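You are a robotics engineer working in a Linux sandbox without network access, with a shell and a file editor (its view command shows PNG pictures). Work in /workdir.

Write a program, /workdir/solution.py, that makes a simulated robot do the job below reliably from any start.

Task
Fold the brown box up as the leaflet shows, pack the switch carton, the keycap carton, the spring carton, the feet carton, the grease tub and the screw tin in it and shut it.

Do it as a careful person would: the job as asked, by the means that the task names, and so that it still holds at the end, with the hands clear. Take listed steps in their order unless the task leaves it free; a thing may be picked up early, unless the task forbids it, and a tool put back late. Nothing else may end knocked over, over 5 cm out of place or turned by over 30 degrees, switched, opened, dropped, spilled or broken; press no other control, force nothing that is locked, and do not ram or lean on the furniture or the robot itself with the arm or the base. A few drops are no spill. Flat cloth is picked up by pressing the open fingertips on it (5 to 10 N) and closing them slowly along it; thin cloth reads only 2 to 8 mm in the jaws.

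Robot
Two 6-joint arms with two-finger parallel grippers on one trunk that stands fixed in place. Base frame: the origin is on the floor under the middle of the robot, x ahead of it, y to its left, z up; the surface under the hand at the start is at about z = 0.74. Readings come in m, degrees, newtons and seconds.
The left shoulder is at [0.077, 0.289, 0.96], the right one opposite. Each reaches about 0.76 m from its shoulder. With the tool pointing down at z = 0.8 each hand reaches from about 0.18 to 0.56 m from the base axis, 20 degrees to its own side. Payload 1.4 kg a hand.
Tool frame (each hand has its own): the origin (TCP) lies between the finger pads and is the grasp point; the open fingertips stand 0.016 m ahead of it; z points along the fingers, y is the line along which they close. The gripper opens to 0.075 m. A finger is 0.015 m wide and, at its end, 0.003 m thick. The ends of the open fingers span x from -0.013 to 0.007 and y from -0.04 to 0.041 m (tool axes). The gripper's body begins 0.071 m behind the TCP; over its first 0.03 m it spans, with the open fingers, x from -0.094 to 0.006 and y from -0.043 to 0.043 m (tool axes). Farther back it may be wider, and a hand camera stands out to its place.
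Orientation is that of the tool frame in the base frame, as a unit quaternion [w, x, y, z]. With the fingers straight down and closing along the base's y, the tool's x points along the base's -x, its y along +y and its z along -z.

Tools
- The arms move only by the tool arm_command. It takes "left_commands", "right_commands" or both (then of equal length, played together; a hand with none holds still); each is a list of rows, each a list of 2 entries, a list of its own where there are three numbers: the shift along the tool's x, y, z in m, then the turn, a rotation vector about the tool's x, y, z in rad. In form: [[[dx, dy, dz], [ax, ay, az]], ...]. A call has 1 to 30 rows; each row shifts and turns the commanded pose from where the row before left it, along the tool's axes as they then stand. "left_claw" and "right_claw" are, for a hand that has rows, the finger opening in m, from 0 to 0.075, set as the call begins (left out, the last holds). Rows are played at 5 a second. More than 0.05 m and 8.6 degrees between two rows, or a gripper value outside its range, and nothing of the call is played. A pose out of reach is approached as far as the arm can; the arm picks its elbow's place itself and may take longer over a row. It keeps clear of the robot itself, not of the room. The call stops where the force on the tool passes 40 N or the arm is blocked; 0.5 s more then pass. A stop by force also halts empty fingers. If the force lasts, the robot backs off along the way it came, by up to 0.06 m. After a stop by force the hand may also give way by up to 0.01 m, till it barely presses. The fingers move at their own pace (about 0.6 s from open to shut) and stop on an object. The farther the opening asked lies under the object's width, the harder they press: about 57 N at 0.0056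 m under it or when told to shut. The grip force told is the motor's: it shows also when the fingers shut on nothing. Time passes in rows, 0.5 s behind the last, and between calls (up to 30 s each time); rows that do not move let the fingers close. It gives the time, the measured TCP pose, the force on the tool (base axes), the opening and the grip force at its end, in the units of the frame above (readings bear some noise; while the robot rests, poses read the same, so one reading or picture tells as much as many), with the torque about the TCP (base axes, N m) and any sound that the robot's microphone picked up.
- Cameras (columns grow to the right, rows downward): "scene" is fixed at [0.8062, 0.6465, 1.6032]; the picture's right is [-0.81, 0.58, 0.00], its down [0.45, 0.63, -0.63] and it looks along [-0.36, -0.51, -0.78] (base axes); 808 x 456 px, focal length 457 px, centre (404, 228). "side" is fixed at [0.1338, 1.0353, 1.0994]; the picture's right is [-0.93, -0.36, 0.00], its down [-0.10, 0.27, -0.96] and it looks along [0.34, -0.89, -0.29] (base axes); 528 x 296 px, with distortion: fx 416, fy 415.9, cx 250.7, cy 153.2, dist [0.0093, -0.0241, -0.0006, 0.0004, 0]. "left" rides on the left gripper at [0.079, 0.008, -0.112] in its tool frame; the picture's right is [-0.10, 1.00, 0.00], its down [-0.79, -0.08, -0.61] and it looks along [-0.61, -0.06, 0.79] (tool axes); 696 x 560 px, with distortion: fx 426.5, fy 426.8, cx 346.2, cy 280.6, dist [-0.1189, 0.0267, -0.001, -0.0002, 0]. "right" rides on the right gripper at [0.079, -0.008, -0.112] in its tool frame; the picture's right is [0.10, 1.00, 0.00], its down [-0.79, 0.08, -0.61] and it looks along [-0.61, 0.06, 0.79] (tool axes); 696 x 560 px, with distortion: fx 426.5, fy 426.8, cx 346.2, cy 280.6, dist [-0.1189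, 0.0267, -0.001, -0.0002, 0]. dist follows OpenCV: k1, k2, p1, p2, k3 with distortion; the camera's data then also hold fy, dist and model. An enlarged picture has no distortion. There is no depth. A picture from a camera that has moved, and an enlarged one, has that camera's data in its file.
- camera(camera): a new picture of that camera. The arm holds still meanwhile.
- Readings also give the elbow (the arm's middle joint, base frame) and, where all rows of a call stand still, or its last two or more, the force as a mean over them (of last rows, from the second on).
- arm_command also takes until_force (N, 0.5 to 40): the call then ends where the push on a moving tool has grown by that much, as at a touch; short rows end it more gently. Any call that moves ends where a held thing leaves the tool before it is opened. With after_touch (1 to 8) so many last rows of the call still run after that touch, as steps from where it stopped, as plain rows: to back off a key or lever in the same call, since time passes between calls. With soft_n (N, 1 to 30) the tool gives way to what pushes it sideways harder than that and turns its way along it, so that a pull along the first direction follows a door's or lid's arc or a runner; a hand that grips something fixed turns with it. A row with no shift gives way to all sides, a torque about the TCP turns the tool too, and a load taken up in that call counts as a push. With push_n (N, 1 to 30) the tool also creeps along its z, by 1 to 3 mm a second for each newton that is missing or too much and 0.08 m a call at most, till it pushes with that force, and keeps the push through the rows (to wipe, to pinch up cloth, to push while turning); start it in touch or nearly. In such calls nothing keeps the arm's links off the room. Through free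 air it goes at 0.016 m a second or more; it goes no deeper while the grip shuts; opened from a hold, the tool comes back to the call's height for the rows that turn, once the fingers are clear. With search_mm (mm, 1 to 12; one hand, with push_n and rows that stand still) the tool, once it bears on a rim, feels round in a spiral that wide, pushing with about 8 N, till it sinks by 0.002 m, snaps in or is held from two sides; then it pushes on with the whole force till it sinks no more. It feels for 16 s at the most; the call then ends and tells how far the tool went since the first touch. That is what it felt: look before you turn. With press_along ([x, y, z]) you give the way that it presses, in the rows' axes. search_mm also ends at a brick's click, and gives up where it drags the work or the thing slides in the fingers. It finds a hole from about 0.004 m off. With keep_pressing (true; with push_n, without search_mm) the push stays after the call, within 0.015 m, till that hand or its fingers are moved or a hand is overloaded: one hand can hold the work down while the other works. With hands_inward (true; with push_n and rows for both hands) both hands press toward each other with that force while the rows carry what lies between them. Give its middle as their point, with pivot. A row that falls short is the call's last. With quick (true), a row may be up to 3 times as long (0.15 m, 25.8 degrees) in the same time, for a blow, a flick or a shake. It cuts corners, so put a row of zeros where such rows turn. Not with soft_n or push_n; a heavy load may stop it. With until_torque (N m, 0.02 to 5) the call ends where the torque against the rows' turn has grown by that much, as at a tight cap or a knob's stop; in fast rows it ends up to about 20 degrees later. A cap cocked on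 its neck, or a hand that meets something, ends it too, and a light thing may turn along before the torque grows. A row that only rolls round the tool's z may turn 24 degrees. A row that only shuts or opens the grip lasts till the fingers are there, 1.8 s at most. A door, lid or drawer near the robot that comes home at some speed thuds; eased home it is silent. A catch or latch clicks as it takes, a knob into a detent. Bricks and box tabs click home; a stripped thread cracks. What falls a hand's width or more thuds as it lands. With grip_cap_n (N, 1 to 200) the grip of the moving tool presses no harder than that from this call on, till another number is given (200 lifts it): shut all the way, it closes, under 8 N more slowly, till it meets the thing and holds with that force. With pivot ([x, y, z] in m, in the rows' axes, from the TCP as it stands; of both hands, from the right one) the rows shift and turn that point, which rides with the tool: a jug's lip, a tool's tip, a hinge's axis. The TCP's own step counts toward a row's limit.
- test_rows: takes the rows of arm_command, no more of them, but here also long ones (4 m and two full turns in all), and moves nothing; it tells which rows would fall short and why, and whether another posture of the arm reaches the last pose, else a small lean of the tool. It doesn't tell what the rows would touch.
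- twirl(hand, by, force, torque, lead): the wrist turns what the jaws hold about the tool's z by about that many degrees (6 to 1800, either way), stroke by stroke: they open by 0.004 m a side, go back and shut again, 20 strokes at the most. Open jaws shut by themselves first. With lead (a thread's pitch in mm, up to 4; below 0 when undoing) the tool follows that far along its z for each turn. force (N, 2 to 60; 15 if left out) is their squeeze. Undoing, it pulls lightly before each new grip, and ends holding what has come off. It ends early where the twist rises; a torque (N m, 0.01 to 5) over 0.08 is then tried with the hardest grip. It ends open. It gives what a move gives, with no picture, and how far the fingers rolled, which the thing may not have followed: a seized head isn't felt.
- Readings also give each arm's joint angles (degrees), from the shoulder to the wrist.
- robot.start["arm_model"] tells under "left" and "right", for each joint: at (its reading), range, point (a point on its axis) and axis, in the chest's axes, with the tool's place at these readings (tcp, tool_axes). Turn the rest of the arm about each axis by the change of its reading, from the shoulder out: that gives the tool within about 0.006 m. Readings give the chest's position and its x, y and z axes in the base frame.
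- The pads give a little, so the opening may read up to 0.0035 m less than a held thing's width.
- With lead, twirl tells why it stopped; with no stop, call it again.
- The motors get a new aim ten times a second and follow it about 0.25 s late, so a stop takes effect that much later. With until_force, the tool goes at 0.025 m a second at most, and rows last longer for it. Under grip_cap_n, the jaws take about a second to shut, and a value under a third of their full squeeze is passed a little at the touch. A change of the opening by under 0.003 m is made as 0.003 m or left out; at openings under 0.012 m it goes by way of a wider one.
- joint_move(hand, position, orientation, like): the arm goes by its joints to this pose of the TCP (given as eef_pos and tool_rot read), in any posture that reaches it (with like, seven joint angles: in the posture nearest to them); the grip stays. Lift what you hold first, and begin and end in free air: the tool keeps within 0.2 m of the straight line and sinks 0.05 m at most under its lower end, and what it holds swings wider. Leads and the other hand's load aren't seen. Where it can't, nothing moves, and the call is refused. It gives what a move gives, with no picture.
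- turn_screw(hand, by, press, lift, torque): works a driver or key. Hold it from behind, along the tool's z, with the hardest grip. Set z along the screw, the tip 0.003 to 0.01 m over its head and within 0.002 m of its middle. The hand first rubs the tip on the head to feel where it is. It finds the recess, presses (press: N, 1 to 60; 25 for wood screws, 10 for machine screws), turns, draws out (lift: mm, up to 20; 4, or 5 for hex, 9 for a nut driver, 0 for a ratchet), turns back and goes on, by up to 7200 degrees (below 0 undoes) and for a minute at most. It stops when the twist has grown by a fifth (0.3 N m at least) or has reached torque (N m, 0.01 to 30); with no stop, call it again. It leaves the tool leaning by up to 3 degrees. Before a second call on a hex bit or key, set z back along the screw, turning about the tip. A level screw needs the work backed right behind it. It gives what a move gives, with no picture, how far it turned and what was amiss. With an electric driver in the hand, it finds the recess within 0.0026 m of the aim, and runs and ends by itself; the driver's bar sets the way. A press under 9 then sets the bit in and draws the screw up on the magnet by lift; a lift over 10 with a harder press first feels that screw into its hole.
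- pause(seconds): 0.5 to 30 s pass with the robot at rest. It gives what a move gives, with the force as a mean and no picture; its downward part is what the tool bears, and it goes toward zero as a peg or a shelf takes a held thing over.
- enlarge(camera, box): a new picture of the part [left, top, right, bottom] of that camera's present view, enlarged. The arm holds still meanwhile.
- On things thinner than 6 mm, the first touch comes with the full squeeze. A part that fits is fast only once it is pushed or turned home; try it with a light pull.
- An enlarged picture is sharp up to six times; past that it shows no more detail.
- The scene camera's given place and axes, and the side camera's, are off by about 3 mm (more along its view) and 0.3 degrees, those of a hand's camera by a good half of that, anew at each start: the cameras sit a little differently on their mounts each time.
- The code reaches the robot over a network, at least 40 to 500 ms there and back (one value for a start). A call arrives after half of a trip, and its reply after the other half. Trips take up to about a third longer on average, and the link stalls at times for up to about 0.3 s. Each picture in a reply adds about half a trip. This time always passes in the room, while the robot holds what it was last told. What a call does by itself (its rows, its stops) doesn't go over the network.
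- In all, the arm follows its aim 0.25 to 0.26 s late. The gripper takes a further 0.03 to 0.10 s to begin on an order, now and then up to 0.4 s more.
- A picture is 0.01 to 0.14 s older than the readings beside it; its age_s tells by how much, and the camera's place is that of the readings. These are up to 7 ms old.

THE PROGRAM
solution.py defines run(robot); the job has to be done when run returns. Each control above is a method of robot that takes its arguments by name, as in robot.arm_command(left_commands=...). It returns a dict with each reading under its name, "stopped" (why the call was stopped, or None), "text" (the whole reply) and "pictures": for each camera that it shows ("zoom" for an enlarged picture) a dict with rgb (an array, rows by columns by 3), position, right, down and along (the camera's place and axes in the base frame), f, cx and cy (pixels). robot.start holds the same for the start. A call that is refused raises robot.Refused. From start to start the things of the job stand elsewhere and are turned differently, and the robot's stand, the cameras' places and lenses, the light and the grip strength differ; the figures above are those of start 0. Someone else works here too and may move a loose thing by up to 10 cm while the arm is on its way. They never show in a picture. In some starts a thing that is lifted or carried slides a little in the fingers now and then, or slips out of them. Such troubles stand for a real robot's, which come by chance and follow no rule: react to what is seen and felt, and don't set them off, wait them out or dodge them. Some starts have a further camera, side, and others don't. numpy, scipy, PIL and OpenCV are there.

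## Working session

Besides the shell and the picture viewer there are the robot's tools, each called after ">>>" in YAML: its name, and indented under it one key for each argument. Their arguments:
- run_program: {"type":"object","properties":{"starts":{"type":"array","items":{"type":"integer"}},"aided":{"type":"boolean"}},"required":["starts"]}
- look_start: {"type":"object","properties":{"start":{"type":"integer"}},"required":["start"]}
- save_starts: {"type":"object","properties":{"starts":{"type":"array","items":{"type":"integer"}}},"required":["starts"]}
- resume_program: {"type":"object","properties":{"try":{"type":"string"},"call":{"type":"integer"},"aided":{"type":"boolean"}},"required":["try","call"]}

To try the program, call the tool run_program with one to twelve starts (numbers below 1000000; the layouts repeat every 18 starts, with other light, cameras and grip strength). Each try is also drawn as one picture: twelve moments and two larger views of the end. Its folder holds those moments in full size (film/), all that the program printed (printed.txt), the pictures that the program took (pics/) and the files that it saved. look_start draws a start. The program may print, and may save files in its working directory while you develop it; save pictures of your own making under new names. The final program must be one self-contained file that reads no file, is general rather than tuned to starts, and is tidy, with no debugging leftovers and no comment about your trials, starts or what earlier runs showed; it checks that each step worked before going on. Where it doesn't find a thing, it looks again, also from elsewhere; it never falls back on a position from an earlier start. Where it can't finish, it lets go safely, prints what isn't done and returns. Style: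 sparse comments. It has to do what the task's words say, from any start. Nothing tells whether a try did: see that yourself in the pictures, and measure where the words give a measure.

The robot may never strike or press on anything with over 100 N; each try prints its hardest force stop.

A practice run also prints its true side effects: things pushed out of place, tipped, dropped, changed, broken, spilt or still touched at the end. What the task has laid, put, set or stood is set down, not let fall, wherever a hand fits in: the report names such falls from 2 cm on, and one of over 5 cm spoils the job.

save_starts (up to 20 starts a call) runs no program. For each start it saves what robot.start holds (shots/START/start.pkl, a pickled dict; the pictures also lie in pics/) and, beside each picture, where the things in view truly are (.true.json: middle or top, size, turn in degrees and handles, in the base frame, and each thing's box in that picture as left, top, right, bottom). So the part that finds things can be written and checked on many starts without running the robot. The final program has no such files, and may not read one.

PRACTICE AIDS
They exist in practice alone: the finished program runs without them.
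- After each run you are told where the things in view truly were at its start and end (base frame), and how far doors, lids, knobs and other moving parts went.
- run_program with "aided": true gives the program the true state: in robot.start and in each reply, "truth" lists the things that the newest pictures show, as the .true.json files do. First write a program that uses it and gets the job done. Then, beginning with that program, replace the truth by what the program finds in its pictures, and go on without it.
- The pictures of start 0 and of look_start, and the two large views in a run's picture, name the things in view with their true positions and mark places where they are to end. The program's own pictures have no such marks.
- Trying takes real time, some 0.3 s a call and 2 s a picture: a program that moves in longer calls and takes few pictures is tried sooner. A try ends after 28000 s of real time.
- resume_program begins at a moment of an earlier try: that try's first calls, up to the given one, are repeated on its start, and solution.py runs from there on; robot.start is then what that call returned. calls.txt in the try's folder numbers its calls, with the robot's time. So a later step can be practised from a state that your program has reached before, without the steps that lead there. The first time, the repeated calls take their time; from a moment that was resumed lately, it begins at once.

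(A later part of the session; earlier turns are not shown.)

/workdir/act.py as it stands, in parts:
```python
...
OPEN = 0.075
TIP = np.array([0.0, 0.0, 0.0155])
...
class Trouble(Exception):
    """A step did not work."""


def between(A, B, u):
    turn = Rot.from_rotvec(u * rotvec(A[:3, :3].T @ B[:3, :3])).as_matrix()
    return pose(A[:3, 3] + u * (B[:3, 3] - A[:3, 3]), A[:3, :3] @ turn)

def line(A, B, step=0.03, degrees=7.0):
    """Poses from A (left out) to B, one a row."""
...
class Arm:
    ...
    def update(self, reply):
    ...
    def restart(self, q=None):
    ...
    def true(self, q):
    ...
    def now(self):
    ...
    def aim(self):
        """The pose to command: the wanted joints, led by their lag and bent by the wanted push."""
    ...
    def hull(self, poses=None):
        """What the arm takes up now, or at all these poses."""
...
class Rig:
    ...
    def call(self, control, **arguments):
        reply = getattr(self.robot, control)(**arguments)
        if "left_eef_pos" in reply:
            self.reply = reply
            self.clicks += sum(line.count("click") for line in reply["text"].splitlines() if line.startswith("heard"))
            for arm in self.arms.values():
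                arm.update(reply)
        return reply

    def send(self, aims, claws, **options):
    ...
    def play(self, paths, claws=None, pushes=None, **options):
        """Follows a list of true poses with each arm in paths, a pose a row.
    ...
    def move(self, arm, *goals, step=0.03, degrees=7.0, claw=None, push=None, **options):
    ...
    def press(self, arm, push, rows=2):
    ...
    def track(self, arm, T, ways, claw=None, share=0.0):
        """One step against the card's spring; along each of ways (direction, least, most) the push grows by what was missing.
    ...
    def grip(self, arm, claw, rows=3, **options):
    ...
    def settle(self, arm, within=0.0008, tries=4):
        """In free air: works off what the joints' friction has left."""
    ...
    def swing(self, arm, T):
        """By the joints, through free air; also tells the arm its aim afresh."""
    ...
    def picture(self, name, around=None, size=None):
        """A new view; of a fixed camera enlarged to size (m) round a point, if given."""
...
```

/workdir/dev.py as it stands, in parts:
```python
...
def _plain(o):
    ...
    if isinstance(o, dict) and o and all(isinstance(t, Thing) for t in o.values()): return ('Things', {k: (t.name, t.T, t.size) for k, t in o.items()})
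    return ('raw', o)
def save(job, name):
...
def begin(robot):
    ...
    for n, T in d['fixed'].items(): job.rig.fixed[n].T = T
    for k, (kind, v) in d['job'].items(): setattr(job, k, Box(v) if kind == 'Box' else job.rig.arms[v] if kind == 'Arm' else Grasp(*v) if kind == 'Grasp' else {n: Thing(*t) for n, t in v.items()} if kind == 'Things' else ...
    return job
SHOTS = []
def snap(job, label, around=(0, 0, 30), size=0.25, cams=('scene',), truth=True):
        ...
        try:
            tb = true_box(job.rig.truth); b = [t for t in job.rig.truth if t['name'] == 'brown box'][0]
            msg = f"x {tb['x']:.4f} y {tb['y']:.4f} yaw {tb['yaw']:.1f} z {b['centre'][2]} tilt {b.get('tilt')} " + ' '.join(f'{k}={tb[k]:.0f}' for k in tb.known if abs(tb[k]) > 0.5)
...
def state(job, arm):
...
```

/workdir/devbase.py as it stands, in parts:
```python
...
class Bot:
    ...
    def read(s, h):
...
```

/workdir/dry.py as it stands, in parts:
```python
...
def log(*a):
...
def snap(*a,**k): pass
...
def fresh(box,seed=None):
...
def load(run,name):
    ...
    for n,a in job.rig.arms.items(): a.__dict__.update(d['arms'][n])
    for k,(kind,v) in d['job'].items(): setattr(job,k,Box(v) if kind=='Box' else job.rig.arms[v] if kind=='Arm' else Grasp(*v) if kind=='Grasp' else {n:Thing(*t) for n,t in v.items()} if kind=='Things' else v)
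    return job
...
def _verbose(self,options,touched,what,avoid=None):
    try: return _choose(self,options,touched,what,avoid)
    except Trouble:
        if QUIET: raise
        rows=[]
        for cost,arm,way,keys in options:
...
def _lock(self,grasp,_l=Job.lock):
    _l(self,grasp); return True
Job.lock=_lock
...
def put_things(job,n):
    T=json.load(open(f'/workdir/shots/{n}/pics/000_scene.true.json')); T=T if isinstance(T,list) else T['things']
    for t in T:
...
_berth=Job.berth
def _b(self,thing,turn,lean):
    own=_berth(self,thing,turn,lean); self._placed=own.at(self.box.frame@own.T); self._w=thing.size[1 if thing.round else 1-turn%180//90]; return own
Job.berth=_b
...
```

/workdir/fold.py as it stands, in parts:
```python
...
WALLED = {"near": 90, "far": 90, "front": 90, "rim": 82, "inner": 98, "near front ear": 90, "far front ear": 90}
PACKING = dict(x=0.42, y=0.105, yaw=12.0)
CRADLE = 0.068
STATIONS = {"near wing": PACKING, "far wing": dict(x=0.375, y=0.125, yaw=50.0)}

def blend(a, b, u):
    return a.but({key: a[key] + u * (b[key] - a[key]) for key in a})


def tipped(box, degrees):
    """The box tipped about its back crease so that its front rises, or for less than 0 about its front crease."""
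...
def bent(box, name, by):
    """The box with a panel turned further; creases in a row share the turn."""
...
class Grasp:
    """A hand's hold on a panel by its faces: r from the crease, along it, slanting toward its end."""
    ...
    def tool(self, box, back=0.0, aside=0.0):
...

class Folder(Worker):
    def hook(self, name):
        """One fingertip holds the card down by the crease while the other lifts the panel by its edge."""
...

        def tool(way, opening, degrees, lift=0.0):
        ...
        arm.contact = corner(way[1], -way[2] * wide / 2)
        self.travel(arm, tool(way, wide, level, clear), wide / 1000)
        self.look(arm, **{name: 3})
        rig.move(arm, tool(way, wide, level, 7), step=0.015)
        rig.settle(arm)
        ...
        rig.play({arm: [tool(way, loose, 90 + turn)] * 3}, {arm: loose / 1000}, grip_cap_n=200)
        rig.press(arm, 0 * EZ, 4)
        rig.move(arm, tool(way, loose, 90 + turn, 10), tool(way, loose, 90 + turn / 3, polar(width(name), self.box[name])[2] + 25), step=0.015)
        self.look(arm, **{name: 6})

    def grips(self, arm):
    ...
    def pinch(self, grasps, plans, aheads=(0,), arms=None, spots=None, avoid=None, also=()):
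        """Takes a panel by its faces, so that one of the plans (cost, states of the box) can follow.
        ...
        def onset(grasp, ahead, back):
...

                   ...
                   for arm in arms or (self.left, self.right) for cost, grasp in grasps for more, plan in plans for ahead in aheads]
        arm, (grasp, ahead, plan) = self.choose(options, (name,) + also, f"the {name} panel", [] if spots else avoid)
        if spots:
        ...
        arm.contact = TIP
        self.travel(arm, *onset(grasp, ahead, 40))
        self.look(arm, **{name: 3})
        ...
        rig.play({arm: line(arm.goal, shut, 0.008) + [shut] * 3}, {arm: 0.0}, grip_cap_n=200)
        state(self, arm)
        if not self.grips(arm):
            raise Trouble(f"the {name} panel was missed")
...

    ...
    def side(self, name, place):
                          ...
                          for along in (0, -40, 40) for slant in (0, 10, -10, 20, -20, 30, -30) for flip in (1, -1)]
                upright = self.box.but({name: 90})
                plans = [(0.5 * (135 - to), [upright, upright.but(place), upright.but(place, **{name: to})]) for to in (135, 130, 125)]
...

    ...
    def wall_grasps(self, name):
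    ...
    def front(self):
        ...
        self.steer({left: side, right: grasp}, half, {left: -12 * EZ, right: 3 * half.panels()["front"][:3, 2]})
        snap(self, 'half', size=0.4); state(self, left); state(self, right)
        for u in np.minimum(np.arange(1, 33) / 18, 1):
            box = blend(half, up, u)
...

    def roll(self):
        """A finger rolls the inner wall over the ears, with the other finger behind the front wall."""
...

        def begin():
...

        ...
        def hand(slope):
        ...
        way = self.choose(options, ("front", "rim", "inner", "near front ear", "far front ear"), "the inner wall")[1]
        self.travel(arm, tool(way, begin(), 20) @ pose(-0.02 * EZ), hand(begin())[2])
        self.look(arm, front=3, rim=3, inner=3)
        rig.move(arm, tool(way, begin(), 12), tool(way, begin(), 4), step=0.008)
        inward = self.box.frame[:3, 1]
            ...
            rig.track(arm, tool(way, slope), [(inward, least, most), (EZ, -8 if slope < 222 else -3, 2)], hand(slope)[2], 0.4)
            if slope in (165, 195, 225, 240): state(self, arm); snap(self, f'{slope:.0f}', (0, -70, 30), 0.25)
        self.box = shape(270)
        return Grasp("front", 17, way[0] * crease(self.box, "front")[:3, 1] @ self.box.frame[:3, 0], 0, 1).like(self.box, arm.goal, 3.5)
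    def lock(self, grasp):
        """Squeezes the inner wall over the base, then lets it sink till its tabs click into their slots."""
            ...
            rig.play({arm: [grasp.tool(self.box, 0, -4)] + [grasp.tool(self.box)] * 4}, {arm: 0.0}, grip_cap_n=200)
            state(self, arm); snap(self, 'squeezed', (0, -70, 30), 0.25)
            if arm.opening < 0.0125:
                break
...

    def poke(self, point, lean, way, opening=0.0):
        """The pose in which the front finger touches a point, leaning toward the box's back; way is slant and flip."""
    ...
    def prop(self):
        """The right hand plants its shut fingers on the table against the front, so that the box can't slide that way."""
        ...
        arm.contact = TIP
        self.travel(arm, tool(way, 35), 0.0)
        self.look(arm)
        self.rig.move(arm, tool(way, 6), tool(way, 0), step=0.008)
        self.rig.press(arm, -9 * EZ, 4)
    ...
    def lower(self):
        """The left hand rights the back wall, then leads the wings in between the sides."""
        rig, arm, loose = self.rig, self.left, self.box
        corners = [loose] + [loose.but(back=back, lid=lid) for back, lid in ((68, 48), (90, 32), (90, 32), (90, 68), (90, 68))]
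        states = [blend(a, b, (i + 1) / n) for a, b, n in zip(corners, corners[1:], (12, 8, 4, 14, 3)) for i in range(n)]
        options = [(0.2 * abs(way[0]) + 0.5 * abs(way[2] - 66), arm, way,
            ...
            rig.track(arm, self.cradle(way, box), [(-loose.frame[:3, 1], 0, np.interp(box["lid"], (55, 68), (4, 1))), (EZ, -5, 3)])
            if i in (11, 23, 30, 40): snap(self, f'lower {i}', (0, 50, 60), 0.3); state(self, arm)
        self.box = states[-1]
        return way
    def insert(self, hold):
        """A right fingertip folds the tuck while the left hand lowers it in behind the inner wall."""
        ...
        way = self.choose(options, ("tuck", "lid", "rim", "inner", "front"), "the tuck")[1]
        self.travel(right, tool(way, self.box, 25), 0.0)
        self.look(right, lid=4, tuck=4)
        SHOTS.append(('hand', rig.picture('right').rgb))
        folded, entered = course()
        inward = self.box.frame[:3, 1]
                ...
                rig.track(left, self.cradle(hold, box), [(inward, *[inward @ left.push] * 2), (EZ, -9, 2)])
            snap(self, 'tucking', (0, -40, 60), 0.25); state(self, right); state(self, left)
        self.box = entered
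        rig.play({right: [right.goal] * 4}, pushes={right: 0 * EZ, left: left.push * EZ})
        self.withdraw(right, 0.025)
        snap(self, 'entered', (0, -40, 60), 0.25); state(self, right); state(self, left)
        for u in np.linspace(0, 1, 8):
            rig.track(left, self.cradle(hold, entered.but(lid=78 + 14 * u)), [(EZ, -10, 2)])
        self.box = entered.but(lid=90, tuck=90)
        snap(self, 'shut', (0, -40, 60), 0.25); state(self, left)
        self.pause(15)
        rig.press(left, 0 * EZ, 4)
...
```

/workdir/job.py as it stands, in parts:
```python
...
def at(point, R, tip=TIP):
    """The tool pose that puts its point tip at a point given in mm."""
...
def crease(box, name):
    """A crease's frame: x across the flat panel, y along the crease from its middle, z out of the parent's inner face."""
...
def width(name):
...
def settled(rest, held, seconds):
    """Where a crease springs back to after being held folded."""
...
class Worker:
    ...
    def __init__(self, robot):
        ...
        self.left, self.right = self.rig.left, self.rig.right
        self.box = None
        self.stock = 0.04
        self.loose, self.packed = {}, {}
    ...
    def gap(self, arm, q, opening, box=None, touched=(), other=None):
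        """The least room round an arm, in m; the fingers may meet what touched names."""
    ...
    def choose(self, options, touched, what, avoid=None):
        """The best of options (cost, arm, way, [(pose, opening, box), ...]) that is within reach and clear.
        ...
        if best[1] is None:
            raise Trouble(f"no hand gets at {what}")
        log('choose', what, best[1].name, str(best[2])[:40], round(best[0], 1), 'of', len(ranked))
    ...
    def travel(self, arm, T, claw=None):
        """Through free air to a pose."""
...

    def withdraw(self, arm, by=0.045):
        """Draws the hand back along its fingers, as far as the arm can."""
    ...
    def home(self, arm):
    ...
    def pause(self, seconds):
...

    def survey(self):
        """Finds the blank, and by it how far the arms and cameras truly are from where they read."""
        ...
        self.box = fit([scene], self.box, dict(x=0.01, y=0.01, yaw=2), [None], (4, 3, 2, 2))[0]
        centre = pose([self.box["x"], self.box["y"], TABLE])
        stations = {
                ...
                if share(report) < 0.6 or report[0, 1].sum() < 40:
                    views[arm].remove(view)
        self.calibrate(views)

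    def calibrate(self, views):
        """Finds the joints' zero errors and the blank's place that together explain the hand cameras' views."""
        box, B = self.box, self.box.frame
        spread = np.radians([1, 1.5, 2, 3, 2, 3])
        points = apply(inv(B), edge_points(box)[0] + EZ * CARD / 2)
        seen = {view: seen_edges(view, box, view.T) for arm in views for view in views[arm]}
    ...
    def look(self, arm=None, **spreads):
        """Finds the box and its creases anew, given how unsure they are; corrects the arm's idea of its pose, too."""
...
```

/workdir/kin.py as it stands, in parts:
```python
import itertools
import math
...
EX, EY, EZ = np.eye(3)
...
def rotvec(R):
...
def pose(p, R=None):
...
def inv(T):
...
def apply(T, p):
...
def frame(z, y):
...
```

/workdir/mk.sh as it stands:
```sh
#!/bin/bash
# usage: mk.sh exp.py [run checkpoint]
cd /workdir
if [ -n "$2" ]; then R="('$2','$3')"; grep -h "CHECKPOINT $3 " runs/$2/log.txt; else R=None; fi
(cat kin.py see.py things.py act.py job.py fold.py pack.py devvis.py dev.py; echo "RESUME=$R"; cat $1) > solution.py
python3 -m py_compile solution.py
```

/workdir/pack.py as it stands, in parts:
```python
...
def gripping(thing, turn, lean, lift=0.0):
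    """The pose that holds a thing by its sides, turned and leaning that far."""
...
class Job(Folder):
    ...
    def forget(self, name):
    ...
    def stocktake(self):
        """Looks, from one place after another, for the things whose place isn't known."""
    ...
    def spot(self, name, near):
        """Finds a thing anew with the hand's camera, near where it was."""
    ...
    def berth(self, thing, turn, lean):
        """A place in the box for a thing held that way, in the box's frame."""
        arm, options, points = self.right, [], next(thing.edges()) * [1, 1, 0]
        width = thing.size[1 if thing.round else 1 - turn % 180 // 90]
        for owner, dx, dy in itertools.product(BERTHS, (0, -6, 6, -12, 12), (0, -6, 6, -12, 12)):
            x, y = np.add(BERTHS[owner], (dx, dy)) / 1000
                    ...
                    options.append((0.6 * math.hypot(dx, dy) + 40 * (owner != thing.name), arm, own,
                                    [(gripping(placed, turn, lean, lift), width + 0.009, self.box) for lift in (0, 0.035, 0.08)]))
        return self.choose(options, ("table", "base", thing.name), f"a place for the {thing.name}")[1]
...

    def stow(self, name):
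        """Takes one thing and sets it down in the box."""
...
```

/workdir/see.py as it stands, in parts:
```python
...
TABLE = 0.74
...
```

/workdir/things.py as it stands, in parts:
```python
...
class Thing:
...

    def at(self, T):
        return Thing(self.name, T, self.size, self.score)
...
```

```bash
cd /workdir && cp fold.py fold_old.py && python3 - <<'E'
s=open('fold.py').read()
def cut(s,a,b,new):
    i=s.index(a); j=s.index(b,i) if b else len(s)
    return s[:i]+new+s[j:]
s=cut(s,'PACKING = ','def blend','''STATIONS = {"sides": (0.385, 0.215, 22), "ears": (0.39, 0.21, -8), "front": (0.385, 0.19, -6), "roll": (0.39, 0.115, 1),
            "near wing": (0.42, 0.105, 12), "far wing": (0.375, 0.125, 50), "packing": (0.385, 0.1, -4)}
CRADLE = 0.068


def stationed(box, station):
    return box.but(zip(PLACE, STATIONS[station] + (0, 0, 0)))


def apart(a, b):
    """About how far a corner of the base lies from its place in another state."""
    return math.hypot(a["x"] - b["x"], a["y"] - b["y"]) + 0.13 * math.radians(abs(a["yaw"] - b["yaw"]))


''')
s=cut(s,'class Folder','    def hook','''def wall_grasps(name):
    r, inset = (22, 3.5) if name == "front" else (33, 0.0)
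    return [(0.1 * abs(slant) + 0.03 * abs(along), Grasp(name, r, along, slant, flip, inset))
            for along in (0, -25, 25, -45, 45) for slant in (0, 10, -10, 20, -20, 30, -30) for flip in (1, -1)]


class Folder(Worker):
    def __init__(self, robot):
        super().__init__(robot)
        self.holds = {}

''')
s=s.replace('''        arm, (grasp, ahead, plan) = self.choose(options, (name,) + also, f"the {name} panel", [] if spots else avoid)''',
'''        if grasps[0][1].inset:
            also = ("rim", "inner", "near front ear", "far front ear")
        arm, (grasp, ahead, plan) = self.choose(options, (name,) + also, f"the {name} panel", [] if spots else avoid)''')
s=cut(s,'''        self.travel(arm, *onset(grasp, ahead, 40))''','    def roll(self)','''        self.approach(arm, lambda: onset(grasp, ahead, 40), **{name: 3})
        rig.move(arm, onset(grasp, ahead, 0)[0], step=0.012)
        self.box = bent(self.box, name, ahead)
        shut = grasp.tool(self.box)
        self.holds[arm] = grasp
        rig.play({arm: line(arm.goal, shut, 0.008) + [shut] * 3}, {arm: 0.0}, grip_cap_n=200)
        state(self, arm)
        self.check_holds()
        return arm, plan

    def check_holds(self):
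        for arm, grasp in self.holds.items():
            if not self.grips(arm) or arm.opening > 0.007 + 0.002 * grasp.inset:
                raise Trouble(f"the {arm.name} hand has no hold on the {grasp.name} panel")

    def steer(self, arms, box, pushes=None, step=0.01, degrees=4.0):
        """Brings the box to a new state by the panels that these arms hold."""
        n = 2
        for arm in arms:
            ends = [self.holds[arm].tool(blend(self.box, box, u)) for u in np.linspace(0, 1, 5)]
            n = max(n, math.ceil(sum(len(line(A, B, step / 10, degrees / 10)) for A, B in zip(ends[:-1], ends[1:])) / 10))
        states = [blend(self.box, box, (i + 1) / n) for i in range(n)]
        self.rig.play({arm: list(map(self.holds[arm].tool, states)) for arm in arms}, {}, pushes)
        self.box = Box(box)
        self.check_holds()

    def release(self, arm):
        self.rig.press(arm, 0 * EZ, 4)
        self.rig.grip(arm, 0.026 + 0.002 * self.holds.pop(arm).inset)
        self.withdraw(arm)

    def carry(self, arm, station):
        goal = stationed(self.box, station)
        if apart(self.box, goal) > 0.01:
            self.rig.press(arm, 0 * EZ, 4)
            self.steer([arm], goal, step=0.006, degrees=2)
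            self.look()

    def bring(self, station, within=0.015):
        """Draws the box to a station by whichever wall a hand gets at."""
        walls = ["front"] if "front" in self.locked else []
        walls += [name for name in ("near", "far") if self.box[name] > 65]
        for _ in range(3):
            goal = stationed(self.box, station)
            if apart(self.box, goal) < within:
                return
            plans = [(40 * (1 - part), [blend(self.box, goal, u * part) for u in (0.5, 1)]) for part in (1, 0.5)]
            for name in walls:
                with contextlib.suppress(NoWay):
                    arm, plan = self.pinch(wall_grasps(name), plans)
                    break
            else:
                raise NoWay("no hand gets at the box")
            self.steer([arm], self.box.but({key: plan[1][key] for key in PLACE}), step=0.006, degrees=2)
            self.release(arm)
            self.look(arm)
            self.rest(arm)

    def hold(self, arm, station, force=10):
        """The arm holds the box down at a station: the left by the near side, the right by the finished front wall."""
        if arm not in self.holds:
            self.bring(station, 0.06)
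            if arm is self.left:
                back = np.sign(crease(self.box, "near")[:3, 1] @ self.box.frame[:3, 1])
                grasps = [(0.2 * (20 - slant), Grasp("near", 33, 40 * back, -slant * back, flip)) for slant in (20, 10, 0) for flip in (1, -1)]
                states = [tipped(stationed(self.box, station), 14), stationed(self.box, "roll")]
            else:
                grasps = wall_grasps("front")
                states = [tipped(stationed(self.box, station), -16)] + [stationed(self.box, name) for name in ("near wing", "far wing", "packing")]
            self.pinch(grasps, [(0, states)], arms=[arm])
        self.carry(arm, station)
        self.rig.press(arm, -force * EZ, 4)

    def overbend(self, arm, name, to):
        """Holds a pinched panel far over till its crease has given, and brings it back to where it will stay."""
        rest = self.box[name]
        self.steer([arm], self.box.but({name: to}), {arm: 0 * EZ}, degrees=3)
        snap(self, f'{name} {to}', 1000 * apply(inv(self.box.frame), arm.now[:3, 3]), 0.3); state(self, arm)
        self.pause(18)
        self.steer([arm], self.box.but({name: settled(min(rest, 90), to, 99)}), degrees=6)

    def side(self, name):
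        """Raises a side wall, draws the blank to its station by it, and bends it over so far that it stays upright."""
        for _ in range(12):
            rest = self.box[name]
            if rest > 85:
                return
            upright = self.box.but({name: min(rest + 45, 90)})
            placed = stationed(self.box, "sides").but({name: 90})
            plans = [(1.5 * (153 - to), [upright, blend(upright, placed, 0.5), placed.but({name: 120}), placed.but({name: to})])
                     for to in (153, 150, 146)]
            try:
                if rest < 25:
                    raise NoWay("too low to pinch")
                arm, plan = self.pinch(wall_grasps(name), plans, (5, 15, 25, 32) if rest < 70 else (0,), [self.left])
            except NoWay:
                self.hook(name) if rest <= 65 else self.bring("sides")
                continue
            self.steer([arm], self.box.but({name: 90}), {arm: -4 * EZ})
            self.carry(arm, "sides")
            self.box[name] = 90
            self.overbend(arm, name, plan[-1][name])
            self.release(arm)
            self.look(arm, **{name: 6})
        raise Trouble(f"the {name} side won't stay up")

    def sides(self):
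        self.side("near")
        self.side("far")

    def bend(self, name, grasps, least, angles, aheads=(0,), yields=(), **more):
        """Bends a standing panel far over, so that it springs back to least degrees or more."""
        for _ in range(4):
            rest = self.box[name]
            if rest >= least:
                break
            plans = [(angles[0] - to, [self.box.but(yields if a > 125 else (), **{name: a}) for a in np.linspace(max(rest, aheads[-1]), to, 5)])
                     for to in angles]
            arm, plan = self.pinch(grasps, plans, aheads, [self.left], **more)
            self.overbend(arm, name, plan[-1][name])
            self.release(arm)
            self.look(arm, **{name: 8})
        if self.box[name] < least - 4:
            raise Trouble(f"the {name} won't stay folded")
        self.locked.add(name)

    def ears(self):
        for side, across in (("near", 1), ("far", -1)):
            names = [name for name in offspring(side)[1:] if name not in self.locked]
            if names and self.weight is None:
                self.bring("ears")
            for name in names:
                if self.weight is None or name == names[0]:
                    self.rest(self.left)
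                up = np.sign(crease(self.box, name)[2, 1])
                grasps = [(0.2 * abs(lean), Grasp(name, r, 8 * up, -up * (90 + lean), flip))
                          for r in (38, 33) for lean in (0, 10, -10, -20, -30) for flip in (1, -1)]
                self.bend(name, grasps, 83, (152, 148, 144), spots=[("inner", across * x, -172) for x in (75, 40, 0)])
        self.rest(self.left)
        self.rest(self.right)

    def front(self):
        """The left hand tips the box so that the right can take the flat front by its faces and raise it."""
        rig, left, right = self.rig, self.left, self.right
        if self.box["front"] > 30:
            return
        self.hold(left, "front", 0)
        flat = self.box
        self.steer([left], tipped(flat, 14), {left: 1.0 * EZ}, degrees=2)
        self.look(roll=3, pitch=2, z=0.004, front=2, back=3)
        flat = flat.but({key: self.box[key] for key in ("x", "y", "yaw")})
        grasps = [(0.1 * abs(slant) + 0.05 * abs(along), Grasp("inner", 30, along, slant, flip))
                  for along in (0, -20, 20, -40, 40) for slant in (0, 15, -15, 30, -30) for flip in (1, -1)]
        plans = [(-1.0 * less, [flat.but(front=40, rim=3, inner=7), flat.but(front=90, inner=less)]) for less in (0, -6, -12, -18)]
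        half, up = self.pinch(grasps, plans, (20, 27, 34), [right])[1]
        right.contact = TIP + 0.037 * EZ
        self.steer([left, right], half, {left: -12 * EZ, right: 3 * half.panels()["front"][:3, 2]})
        for u in np.minimum(np.arange(1, 33) / 18, 1):
            box = blend(half, up, u)
            rig.track(right, self.holds[right].tool(box), [(box.panels()["front"][:3, 2], 0, 7)], share=0.4)
        self.box = up
        snap(self, 'front up', size=0.4); state(self, left); state(self, right)
        self.steer([right], up.but(front=settled(0, 90, 99)), {right: 0 * EZ, left: -12 * EZ})
        right.contact = TIP
        self.release(right)
        self.rest(right)
        self.look(front=8, rim=3, inner=8)
        if self.box["front"] < 30:
            raise Trouble("the front wall won't stay up")

''')
s=s.replace('''        self.travel(arm, tool(way, begin(), 20) @ pose(-0.02 * EZ), hand(begin())[2])
        self.look(arm, front=3, rim=3, inner=3)
''','''        self.approach(arm, lambda: (tool(way, begin(), 20) @ pose(-0.02 * EZ), hand(begin())[2]), front=3, rim=3, inner=3)
''')
s=s.replace('''            if slope in (165, 195, 225, 240): state(self, arm); snap(self, f'{slope:.0f}', (0, -70, 30), 0.25)
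''','''            if slope in (195,): state(self, arm); snap(self, f'{slope:.0f}', (0, -70, 30), 0.25)
''')
s=cut(s,'''        rig.press(arm, 0 * EZ, 4)
        self.box.update(WALLED)''','    def poke','''        self.holds[arm] = grasp

    def wall(self):
        """Makes the double front wall."""
        self.front()
        self.hold(self.left, "roll")
        self.lock(self.roll())
        for arm in (self.right, self.left):
            self.release(arm)
            self.rest(arm)
        self.box.update(WALLED)
        if self.rig.clicks < 2:
            self.look(front=15, rim=15, inner=15)
            if self.box["front"] + self.box["rim"] + self.box["inner"] < 262:
                raise Trouble("the tabs are not in their slots")
            self.box.update(WALLED)
        self.locked.update(WALLED)
        self.look()

    def back(self):
        """The right hand tips the box by its front wall, so that the left can take the flat lid by its tuck and raise it."""
        left, right = self.left, self.right
        if self.box["back"] + self.box["lid"] > 45:
            return
        self.hold(right, "roll", 2)
        flat = self.box
        self.steer([right], tipped(flat, -16), degrees=2)
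        self.look(roll=3, pitch=2, z=0.004, back=3, lid=3, tuck=3)
        flat = flat.but({key: self.box[key] for key in ("x", "y", "yaw")})
        grasps = [(0.1 * abs(slant) + 0.05 * abs(along), Grasp("tuck", 24, along, slant, flip))
                  for along in (0, -25, 25, -50, 50) for slant in (0, 15, -15, 30, -30, 45, -45) for flip in (1, -1)]
        plans = [(90 - to, [flat.but(back=35, lid=8, tuck=6), flat.but(back=to, lid=12, tuck=8), flat.but(back=42, lid=to - 22, tuck=4)])
                 for to in (88, 82, 76)]
        avoid = right.hull([right.goal, self.holds[right].tool(flat)])
        half, up, bowed = self.pinch(grasps, plans, (10, 17, 24, 31), [left], avoid=avoid)[1]
        self.steer([left, right], half, {right: -10 * EZ, left: half.panels()["back"][:3, :3] @ (0, 1.5, 0.8)})
        self.steer([left], up, {left: up.panels()["back"][:3, :3] @ (0, 2, 0.7)})
        self.pause(14)
        snap(self, 'back up', (0, 100, 50), 0.5); state(self, left); state(self, right)
        self.steer([left], bowed, {left: bowed.panels()["lid"][:3, :3] @ (0, -3, 0.8)})
        self.pause(14)
        self.steer([left], up.but(back=settled(0, up["back"], 99) - 10, lid=settled(0, bowed["lid"], 99) - 3, tuck=2), {left: 0 * EZ})
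        self.release(left)
        self.rest(left)
        self.look(back=8, lid=8, tuck=4)
        if self.box["back"] + self.box["lid"] < 45:
            raise Trouble("the lid won't stay up")

    def wings(self):
        for name in ("near wing", "far wing"):
            if name not in self.locked:
                self.hold(self.right, name)
                top = np.sign(crease(self.box, name)[:3, 1] @ self.box.panels()["lid"][:3, 1])
                grasps = [(0.3 * abs(slant - 75), Grasp(name, 36, 62 * top, -slant * top, top)) for slant in range(65, 101, 5)]
                self.bend(name, grasps, 86, (160, 155, 150), (0, 15, 30, 38, 45), dict(tuck=-30), also=("lid", "tuck"))
                self.rest(self.left)

    def tuck(self):
        """Bends the tuck only so far that it will still press on the inner wall and keep the lid shut."""
        if self.box["tuck"] > 50:
            return
        self.hold(self.right, "near wing")
        loose = self.box
        grasps = [(0.1 * abs(slant) + 0.05 * abs(along), Grasp("tuck", 24, along, slant, flip))
                  for along in (0, -25, 25) for slant in (0, 15, -15, 30, -30) for flip in (1, -1)]
        plans = [(0.3 * (35 - slope), [loose.but(back=slope - 10, lid=10, tuck=114), loose.but(tuck=66)]) for slope in (35, 27, 20, 14)]
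        arm, (low, free) = self.pinch(grasps, plans, (0, 10, 20), [self.left])
        self.steer([arm], low, degrees=3)
        snap(self, 'tuck', (0, 150, 50), 0.5); state(self, arm)
        self.pause(14)
        self.steer([arm], free, degrees=4)
        self.release(arm)
        self.rest(arm)
        self.look(back=8, lid=8, tuck=8)
        if self.box["tuck"] < 50:
            raise Trouble("the tuck won't stay folded")

''')
s=s.replace('''            state(self, arm); snap(self, 'squeezed', (0, -70, 30), 0.25)
''','''            state(self, arm)
''')
s=s.replace('''        self.travel(arm, tool(way, 35), 0.0)
        self.look(arm)
''','''        self.approach(arm, lambda: (tool(way, 35), 0.0))
''')
s=s.replace('''        self.travel(arm, tool(way, wide, level, clear), wide / 1000)
        self.look(arm, **{name: 3})
''','''        self.approach(arm, lambda: (tool(way, wide, level, clear), wide / 1000), **{name: 3})
''')
s=s.replace('''        self.travel(right, tool(way, self.box, 25), 0.0)
        self.look(right, lid=4, tuck=4)
        SHOTS.append(('hand', rig.picture('right').rgb))
''','''        self.approach(right, lambda: (tool(way, self.box, 25), 0.0), lid=4, tuck=4)
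''')
s=s.replace('''        corners = [loose] + [loose.but(back=back, lid=lid) for back, lid in ((68, 48), (90, 32), (90, 32), (90, 68), (90, 68))]
''','''        corners = [loose] + [loose.but(back=max(back, loose["back"]), lid=max(lid, loose["lid"]))
                             for back, lid in ((68, 48), (90, 32), (90, 32), (90, 68), (90, 68))]
''')
s=s.replace('''            if i in (11, 23, 30, 40): snap(self, f'lower {i}', (0, 50, 60), 0.3); state(self, arm)
''','''            if i in (23,): snap(self, f'lower {i}', (0, 50, 60), 0.3); state(self, arm)
''')
s=s.replace('''            snap(self, 'tucking', (0, -40, 60), 0.25); state(self, right); state(self, left)
''','''            if a is b: snap(self, 'tucking', (0, -40, 60), 0.25); state(self, right); state(self, left)
''')
s=s.replace('''        snap(self, 'entered', (0, -40, 60), 0.25); state(self, right); state(self, left)
''','').replace('entered.but(lid=78 + 14 * u)','entered.but(lid=78 + 10 * u)').replace('''        snap(self, 'shut', (0, -40, 60), 0.25); state(self, left)
''','''        state(self, left)
''')
s+='''
    def shut(self):
        if self.box["back"] + self.box["lid"] > 176:
            return
        self.bring("packing", 0.03)
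        self.prop()
        self.insert(self.lower())
        self.rest(self.left)
        self.rest(self.right)
        self.pause(10)
        self.look(back=3, lid=10, tuck=4)
        if self.box["back"] + self.box["lid"] < 176:
            raise Trouble("the lid doesn't stay shut")
'''
open('fold.py','w').write(s)

s=open('kin.py').read()
s=s.replace('import itertools','import contextlib\nimport itertools')
open('kin.py','w').write(s)
s=open('act.py').read()
s=s.replace('''    """A step did not work."""
''','''    """A step did not work."""


class NoWay(Trouble):
    """No hand gets at something."""
''')
open('act.py','w').write(s)
s=open('job.py').read()
s=s.replace('raise Trouble(f"no hand gets at {what}")','raise NoWay(f"no hand gets at {what}")')
s=s.replace('''    def withdraw(self''','''    def approach(self, arm, aim, **spreads):
        """Travels to the pose and opening that aim() gives, and looks at the box from there."""
        before = self.box
        self.travel(arm, *aim())
        self.look(arm, **spreads)
        if apart(before, self.box) > 0.02:
            raise Trouble("the box has moved")

    def withdraw(self''')
open('job.py','w').write(s)
E
grep -n "def apart" -A3 fold.py
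```

```text
15:def apart(a, b):
16-    """About how far a corner of the base lies from its place in another state."""
17-    return math.hypot(a["x"] - b["x"], a["y"] - b["y"]) + 0.13 * math.radians(abs(a["yaw"] - b["yaw"]))
18-
```

```bash
cd /workdir && python3 - <<'E'
def cut(s,a,b,new):
    i=s.index(a); j=s.index(b,i) if b else len(s)
    return s[:i]+new+s[j:]
s=open('pack.py').read()
s=cut(s,'    def stow(self',None,'''    def take(self, name):
        """Lifts a thing by its sides; gives where it stood and how it is held, or None if it isn't where it was."""
        rig, arm = self.rig, self.right
        arm.contact = TIP
        for _ in range(4):
            thing = self.loose[name]
            turn, lean, opening = self.grip_for(thing)
            self.travel(arm, gripping(thing, turn, lean, 0.07), opening)
            if not self.spot(name, thing.middle) or name in self.packed:
                return None
            seen = self.loose[name]
            turn += min((0,) if seen.round else (0, 180), key=lambda by: -np.trace(gripping(seen, turn + by, lean)[:3, :3].T @ arm.goal[:3, :3]))
            if np.linalg.norm(seen.middle - thing.middle) < 0.012 and (seen.size == thing.size).all() and \\
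                    np.linalg.norm(rotvec(gripping(seen, turn, lean)[:3, :3].T @ arm.goal[:3, :3])) < 0.25:
                break
        else:
            raise Trouble(f"the {name} isn't seen clearly")
        self.forget(name)
        rig.move(arm, gripping(seen, turn, lean, 0.03), step=0.015)
        rig.settle(arm, 0.0015)
        rig.move(arm, gripping(seen, turn, lean), step=0.008)
        rig.settle(arm, 0.0015, 2)
        rig.grip(arm, 0.0, 7, grip_cap_n=20)
        state(self, arm)
        if abs(arm.opening - seen.width(turn)) > 0.006:
            raise Trouble(f"the {name} was missed")
        arm.load = apply(inv(gripping(seen, turn, lean)) @ seen.T, block(*np.outer(seen.size, (-0.5, 0, 0.5))))
        rig.move(arm, gripping(seen, turn, lean, 0.012), gripping(seen, turn, lean, 0.06), step=0.01)
        return seen, turn, lean

    def set_down(self, thing, turn, lean):
        rig, arm = self.rig, self.right
        rig.move(arm, gripping(thing, turn, lean, 0.08), gripping(thing, turn, lean, 0.03), step=0.015)
        rig.settle(arm, 0.0015, 2)
        rig.move(arm, gripping(thing, turn, lean, 0.008), gripping(thing, turn, lean, -0.002), step=0.005)
        state(self, arm)
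        rig.grip(arm, min(arm.opening + 0.01, OPEN), 3)
        arm.load = arm.load[:0]
        rig.move(arm, gripping(thing, turn, lean, 0.025), step=0.008)
        rig.move(arm, gripping(thing, turn, lean, 0.08), step=0.015)
        rig.grip(arm, OPEN)
        self.spot(thing.name, thing.middle)

    def stow(self, thing, turn, lean):
        """Sets a lifted thing down in the box or, failing that, back where it stood."""
        arm, place = self.right, thing
        try:
            own = self.berth(thing, turn, lean)
            self.travel(arm, gripping(own.at(self.box.frame @ own.T), turn, lean, 0.08))
            before = self.box
            self.look(arm)
            if apart(before, self.box) > 0.01:
                own = self.berth(thing, turn, lean)
            place = own.at(self.box.frame @ own.T)
        finally:
            if arm.opening > 0.012:
                self.travel(arm, gripping(place, turn, lean, 0.08))
                self.set_down(place, turn, lean)
            arm.load = arm.load[:0]

    def pack(self, name):
        if self.right in self.holds:
            self.carry(self.right, "packing")
            self.release(self.right)
            self.look(self.right)
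        for _ in range(4):
            self.bring("packing", 0.025)
            self.stocktake()
            self.stock = BOARD + 0.002
            if name in self.packed:
                return
            if name not in self.loose:
                raise Trouble(f"the {name} is nowhere to be seen")
            held = self.take(name)
            if held:
                self.stow(*held)
        raise Trouble(f"the {name} doesn't get into the box")

    # ------------------------------------------------------------ the whole job

    def let_go(self):
        """Lowers the box, opens both hands and takes them out of the way."""
        rig, arms = self.rig, (self.right, self.left)
        for arm in list(self.holds)[:1]:
            if abs(self.box["roll"]) > 5 and not arm.adrift:
                with contextlib.suppress(Trouble):
                    self.steer([arm], self.box.but(z=0, roll=0, pitch=0), degrees=2)
        self.box = self.box.but(z=0, roll=0, pitch=0, **{name: 90 for name in NAMES[1:] if self.box[name] > 110})
        self.weight, self.holds = None, {}
        for arm in arms:
            arm.load = arm.load[:0]
            with contextlib.suppress(Trouble):
                if not arm.adrift:
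                    rig.press(arm, 0 * EZ, 4)
                rig.grip(arm, min(arm.opening + 0.02, OPEN), grip_cap_n=200)
        for arm in arms:
            with contextlib.suppress(Trouble):
                if arm.adrift:
                    rig.swing(arm, arm.now)
                if self.gap(arm, arm.q, arm.claw) < 0.025 or arm.now[2, 3] < TABLE + 0.06:
                    self.withdraw(arm)
        for arm in arms + arms[:1]:
            with contextlib.suppress(Trouble):
                self.rest(arm)

    def work(self):
        ears, lid = [name for name in NAMES if name.endswith("ear")], ["back", "lid", "tuck"]
        steps = [("finding the blank", self.survey, []), ("raising the sides", self.sides, ["near", "far"]),
                 ("folding the ears in", self.ears, ears), ("making the front wall", self.wall, ["front", "rim", "inner"]),
                 ("raising the lid", self.back, lid), ("folding the wings", self.wings, ["near wing", "far wing"]),
                 ("folding the tuck", self.tuck, lid)]
        steps += [(f"packing the {name}", functools.partial(self.pack, name), []) for name in SIZES]
        steps += [("shutting the box", self.shut, lid)]
        for i, (what, step, creases) in enumerate(steps):
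            if i < self.first: continue  # dev
            for attempt in range(5):
                try:
                    if attempt and i:
                        self.look(**{name: 20 for name in creases if name not in self.locked})
                    step()
                    break
                except Trouble as trouble:
                    print(f"Trouble {what}: {trouble}.")
                    log('TROUBLE', what, trouble); snap(self, 'trouble', size=0.5); state(self, self.left); state(self, self.right)
                    if STRICT: raise  # dev
                    self.let_go()
            else:
                print("Not done: " + ", ".join(step[0] for step in steps[i:]) + ".")
                return
            self.first = i + 1; save(self, str(i))  # dev
            if i == self.last: return  # dev
        print("The box is folded, packed and shut.")
''')
s=s.replace('''        width = thing.size[1 if thing.round else 1 - turn % 180 // 90]
        for owner''','''        for owner''').replace('width + 0.009, self.box','thing.width(turn) + 0.009, self.box')
s=s.replace('''            except Trouble:
                continue
        raise Trouble(f"no hand gets at the {thing.name}")''','''            except NoWay:
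                continue
        raise NoWay(f"no hand gets at the {thing.name}")''')
open('pack.py','w').write(s)
s=open('things.py').read()
s=s.replace('''    def at(self, T):''','''    def width(self, turn):
        """How wide it is in a hand that is turned that far from its length."""
        return self.size[1 if self.round else 1 - turn % 180 // 90]

    def at(self, T):''')
open('things.py','w').write(s)
s=open('kin.py').read()
s=s.replace('import itertools','import functools\nimport itertools')
open('kin.py','w').write(s)

s=open('job.py').read()
s=s.replace('        self.box = None\n','        self.box = Box(x=0.45, y=0.2)\n')
s=cut(s,'    def survey(self)','        centre = pose(','''    def find_blank(self):
        for _ in range(3):
            scene = self.rig.picture("scene")
            self.box, report = fit([scene], seek_box(scene, Box(x=0.45, y=0.2)), dict(x=0.01, y=0.01, yaw=2), [None], (4, 3, 2, 2))
            log('blank', share(report), tally(report), [round(self.box[k], 3) for k in PLACE[:3]])
            if share(report) > 0.45:
                return
            self.rest(self.left)
            self.rest(self.right)
        raise Trouble("the blank isn't seen")

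    def survey(self):
        """Finds the blank, and by it how far the arms and cameras truly are from where they read."""
        rig = self.rig
        for arm in (self.right, self.left):
            rig.swing(arm, self.home(arm))
        self.find_blank()
''')
s=s.replace('''                    views[arm].remove(view)
        self.calibrate(views)''','''                    views[arm].remove(view)
        before = self.box
        self.find_blank()
        if apart(before, self.box) > 0.006:
            raise Trouble("the blank has moved")
        if min(map(len, views.values())) < 2:
            raise Trouble("the hands' cameras don't show the blank")
        self.calibrate(views)''')
open('job.py','w').write(s)
s=open('act.py').read()
s=s.replace('''        reply = getattr(self.robot, control)(**arguments)
''','''        try:
            reply = getattr(self.robot, control)(**arguments)
        except self.robot.Refused as refusal:
            for arm in self.arms.values():
                arm.restart()
                arm.adrift = True
            raise Trouble(f"a call was refused: {refusal}") from refusal
''')
open('act.py','w').write(s)

s=open('dev.py').read()
s=s.replace('''    return ('raw', o)''','''    if isinstance(o, dict) and o and all(isinstance(t, Grasp) for t in o.values()): return ('Holds', {k.name: _plain(t)[1] for k, t in o.items()})
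    return ('raw', o)''')
s=s.replace("if kind == 'Things' else v)","if kind == 'Things' else {job.rig.arms[n]: Grasp(*t) for n, t in v.items()} if kind == 'Holds' else v)")
s+='''
Job.first, Job.last, STRICT = 0, 99, False
'''
open('dev.py','w').write(s)
s=open('dry.py').read()
s=s.replace("if kind=='Things' else v)","if kind=='Things' else {job.rig.arms[n]: Grasp(*t) for n, t in v.items()} if kind == 'Holds' else v)")
s=s.replace('''    _l(self,grasp); return True''','''    _l(self,grasp); self.rig.clicks=2''')
s=s.replace("def _b(self","Job.first, Job.last, STRICT = 0, 99, True\nJob.check_holds=lambda self: None\ndef _b(self")
s=s.replace("self._w=thing.size[1 if thing.round else 1-turn%180//90]","self._w=thing.width(turn)")
open('dry.py','w').write(s)
E
cat > t28.py <<'E'
import dry
from dry import *
dry.QUIET=len(sys.argv)>3
def truth(n):
    T=json.load(open(f'/workdir/shots/{n}/pics/000_scene.true.json')); T=T if isinstance(T,list) else T['things']
    b=[t for t in T if t['name']=='brown box'][0]
    return Box(x=b['centre'][0],y=b['centre'][1],yaw=b['yaw'])
_back=Job.back
def back(self):
    _back(self); self.box.update(back=36,lid=32)
Job.back=back
_tuck=Job.tuck
def tuck(self):
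    _tuck(self); self.box.update(back=27,lid=26)
Job.tuck=tuck
last=int(sys.argv[1])
for n in map(int,sys.argv[2:]):
    t=time.time()
    job=fresh(truth(n%18),n); job.first=1; job.last=last
    job.stocktake=lambda: None if job.loose or job.packed else put_things(job,4)
    try: job.work(); print(n,'ok',round(time.time()-t))
    except Trouble as e: print(n,'TROUBLE',e)
E
timeout 550 python3 t28.py 99 4 2>&1 | grep -v route | cut -c1-130
```

```text
choose the near panel's edge left (0, 0, 1, 22) -16.3 of 60
choose the near panel's edge left (0, 0, 1, 35) -20.2 of 191
choose the near panel left ((33, -25, 10, 1), 32, [{'x': 0.457, 'y' 22.0 of 101
Trouble raising the sides: the left hand can't reach [0.281 0.203 0.79 ].
TROUBLE raising the sides the left hand can't reach [0.281 0.203 0.79 ]
4 TROUBLE the left hand can't reach [0.281 0.203 0.79 ]
```

```bash
cd /workdir && python3 - <<'E'
s=open('fold.py').read()
s=s.replace("upright = self.box.but({name: min(rest + 45, 90)})","upright = self.box.but({name: 90})")
s=s.replace("[upright, blend(upright, placed, 0.5), placed.but({name: 120}), placed.but({name: to})]","[upright, blend(upright, placed, 0.5)] + [placed.but({name: a}) for a in (90, 120, to)]")
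open('fold.py','w').write(s)
E
timeout 550 python3 t28.py 99 4 2>&1 | grep -v route | cut -c1-130
```

```text
choose the near panel's edge left (0, 0, 1, 22) -16.3 of 60
choose the near panel's edge left (0, 0, 1, 35) -20.2 of 191
choose the near panel left ((33, 0, 30, -1), 32, [{'x': 0.457, 'y': 23.8 of 74
choose the far panel's edge left (0, 0, 1, 22) -16.3 of 44
choose the far panel's edge left (0, 0, 1, 55) -29.5 of 270
choose the far panel left ((33, 0, -30, 1), 32, [{'x': 0.385, 'y': 18.8 of 11
choose the near panel left ((33, 0, 0, -1), 0, [{'x': 0.3875, 'y':  -7.5 of 97
choose the near front ear panel left ((38, (-8.0), (90.0) -1.5 of 30
choose a place to hold the box down right (('inner', 75, -172), 25, (109), 1.7 of 358
choose the near back ear panel left ((38, (8.0), (-90.0) -1.5 of 30
choose the far front ear panel left ((38, (8.0), (-80.0) 7.8 of 24
choose a place to hold the box down right (('inner', -75, -172), 35, (65), -3.3 of 380
choose the far back ear panel left ((38, (-8.0), (80.0) 5.7 of 30
choose the near panel left ((33, (-40.0), (20.0 -7.5 of 6
choose the inner panel right ((30, 20, 30, -1), 20, [{'x': 0.385, 'y' 1.5 of 224
choose the inner wall right (-15, 0, 1) -6.0 of 11
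choose the front panel right ((22, 0, 20, -1), 0, [{'x': 0.39, 'y': 0 -5.5 of 11
choose the tuck panel left ((24, 25, -30, 1), 31, [{'x': 0.39, 'y': 6.5 of 138
choose the near wing panel left ((36, (-62.0), (70.0 14.0 of 36
choose the far wing panel left ((36, (62.0), (-75.0 -2.2 of 120
choose the tuck panel left ((24, -25, -30, 1), 0, [{'x': 0.42, 'y': 3.0 of 72
choose the switch carton right (180, 15, (0.058)) 0.5 of 2
choose a place for the switch carton right <dry.Thing object at 0x7fabac87e350> -3.5 of 118
choose a place for the switch carton right <dry.Thing object at 0x7fabc6ff3700> -3.5 of 118
choose the keycap carton right (180, 15, (0.06)) -7.4 of 4
choose a place for the keycap carton right <dry.Thing object at 0x7fabc6ff3700> -2.0 of 77
choose a place for the keycap carton right <dry.Thing object at 0x7fabc6ff2f90> -2.0 of 77
    right (0, 15, (0.052000000000000005)) [-7 -7] 14 45
    right (0, 15, (0.04)) [-7 -7] 20 47
    right (180, 15, (0.052000000000000005)) [-7 -7] 27 56
    right (180, 15, (0.04)) [-7 -7] 27 60
    right (90, 15, (0.064)) [-7 -7] 23 58
    right (90, 15, (0.052000000000000005)) [-7 -7] 28 61
    right (270, 15, (0.064)) [-38 -38] 18 48
    right (270, 15, (0.052000000000000005)) [-38 -38] 19 48
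    right (180, 25, (0.052000000000000005)) [-2 -7] 29 67
    right (180, 25, (0.04)) [-2 -7] 29 71
    right (0, 25, (0.052000000000000005)) [ -7 -12] 3:thing 40
    right (0, 25, (0.04)) [ -7 -12] 4:thing 41
choose the spring carton right (90, 25, (0.064)) -4.4 of 2
choose a place for the spring carton right <dry.Thing object at 0x7fabc6f57a10> -2.9 of 89
choose a place for the spring carton right <dry.Thing object at 0x7fabc6f57a10> -2.9 of 89
choose the feet carton right (180, 15, (0.056)) 0.5 of 2
choose a place for the feet carton right <dry.Thing object at 0x7fabac8e2c80> -0.3 of 50
choose a place for the feet carton right <dry.Thing object at 0x7fabac8e2ba0> -0.3 of 50
choose the grease tub right (180, 15, (0.058)) -7.4 of 30
choose a place for the grease tub right <dry.Thing object at 0x7fabac8e2c80> 1.5 of 61
choose a place for the grease tub right <dry.Thing object at 0x7fabac8e3e00> 3.3 of 61
choose the screw tin right (90, 15, (0.06)) -2.9 of 12
    right <dry.Thing object at 0x7fabc6f57a10> [-7 -7 -7] -7:thing 14 55
    right <dry.Thing object at 0x7fabc6ff3310> [-7 -7 -7] -2:thing 15 55
    right <dry.Thing object at 0x7fabc6ff3f50> [-7 -7 -7] 1:thing 17 50
    right <dry.Thing object at 0x7fabc6ff33f0> [-7 -7 -7] -0:thing 18 50
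    right <dry.Thing object at 0x7fabc6ff3700> [-7 -7 -7] 2:thing 13 53
    right <dry.Thing object at 0x7fabc6ff34d0> [-7 -7 -7] -8:thing 11 44
    right <dry.Thing object at 0x7fabc6ff3a10> [-7 -7 -7] -10:thing 10 45
    right <dry.Thing object at 0x7fabc6ff3af0> [-7 -7 -7] -4:thing 12 49
choose the screw tin right (90, 25, (0.06)) -6.6 of 20
choose a place for the screw tin right <dry.Thing object at 0x7fabc6ff3700> 1.9 of 48
choose a place for the screw tin right <dry.Thing object at 0x7fabc6ff33f0> 1.9 of 48
choose the foot of the box right (0, 1, 40) 5.8 of 16
choose the lid's back left (-10, 1, 56) 11.8 of 12
choose the tuck right (0, 1) -7.5 of 5
The box is folded, packed and shut.
4 ok 56
```

```bash
cd /workdir && (timeout 1500 python3 t28.py 6 $(seq 18 35) > dry18.txt 2>&1 &) ; cat > all.py <<'E'
def experiment(job):
    job.work()
    snap(job,'end',size=0.4)
E
cat > sum.py <<'E'
import sys,glob,os,re
n=int(sys.argv[1]); pat=sys.argv[2] if len(sys.argv)>2 else 'TROUBLE|Traceback|Error|TEXT'
runs=sorted(glob.glob('/workdir/runs/*'),key=lambda d:int(os.path.basename(d).split('_')[0]))[-n:]
for d in runs:
    L=open(d+'/log.txt').read().split('\n') if os.path.exists(d+'/log.txt') else []
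    print('==',os.path.basename(d),' '.join(f'{l.split()[1]}:{l.split()[3]}' for l in L if l.startswith('CHECKPOINT')))
    for l in L:
        if re.search(pat,l): print('  ',re.sub(r'np\.\w+','',l)[:int(sys.argv[3]) if len(sys.argv)>3 else 150])
E
./mk.sh all.py
```

```text
(no output)
```

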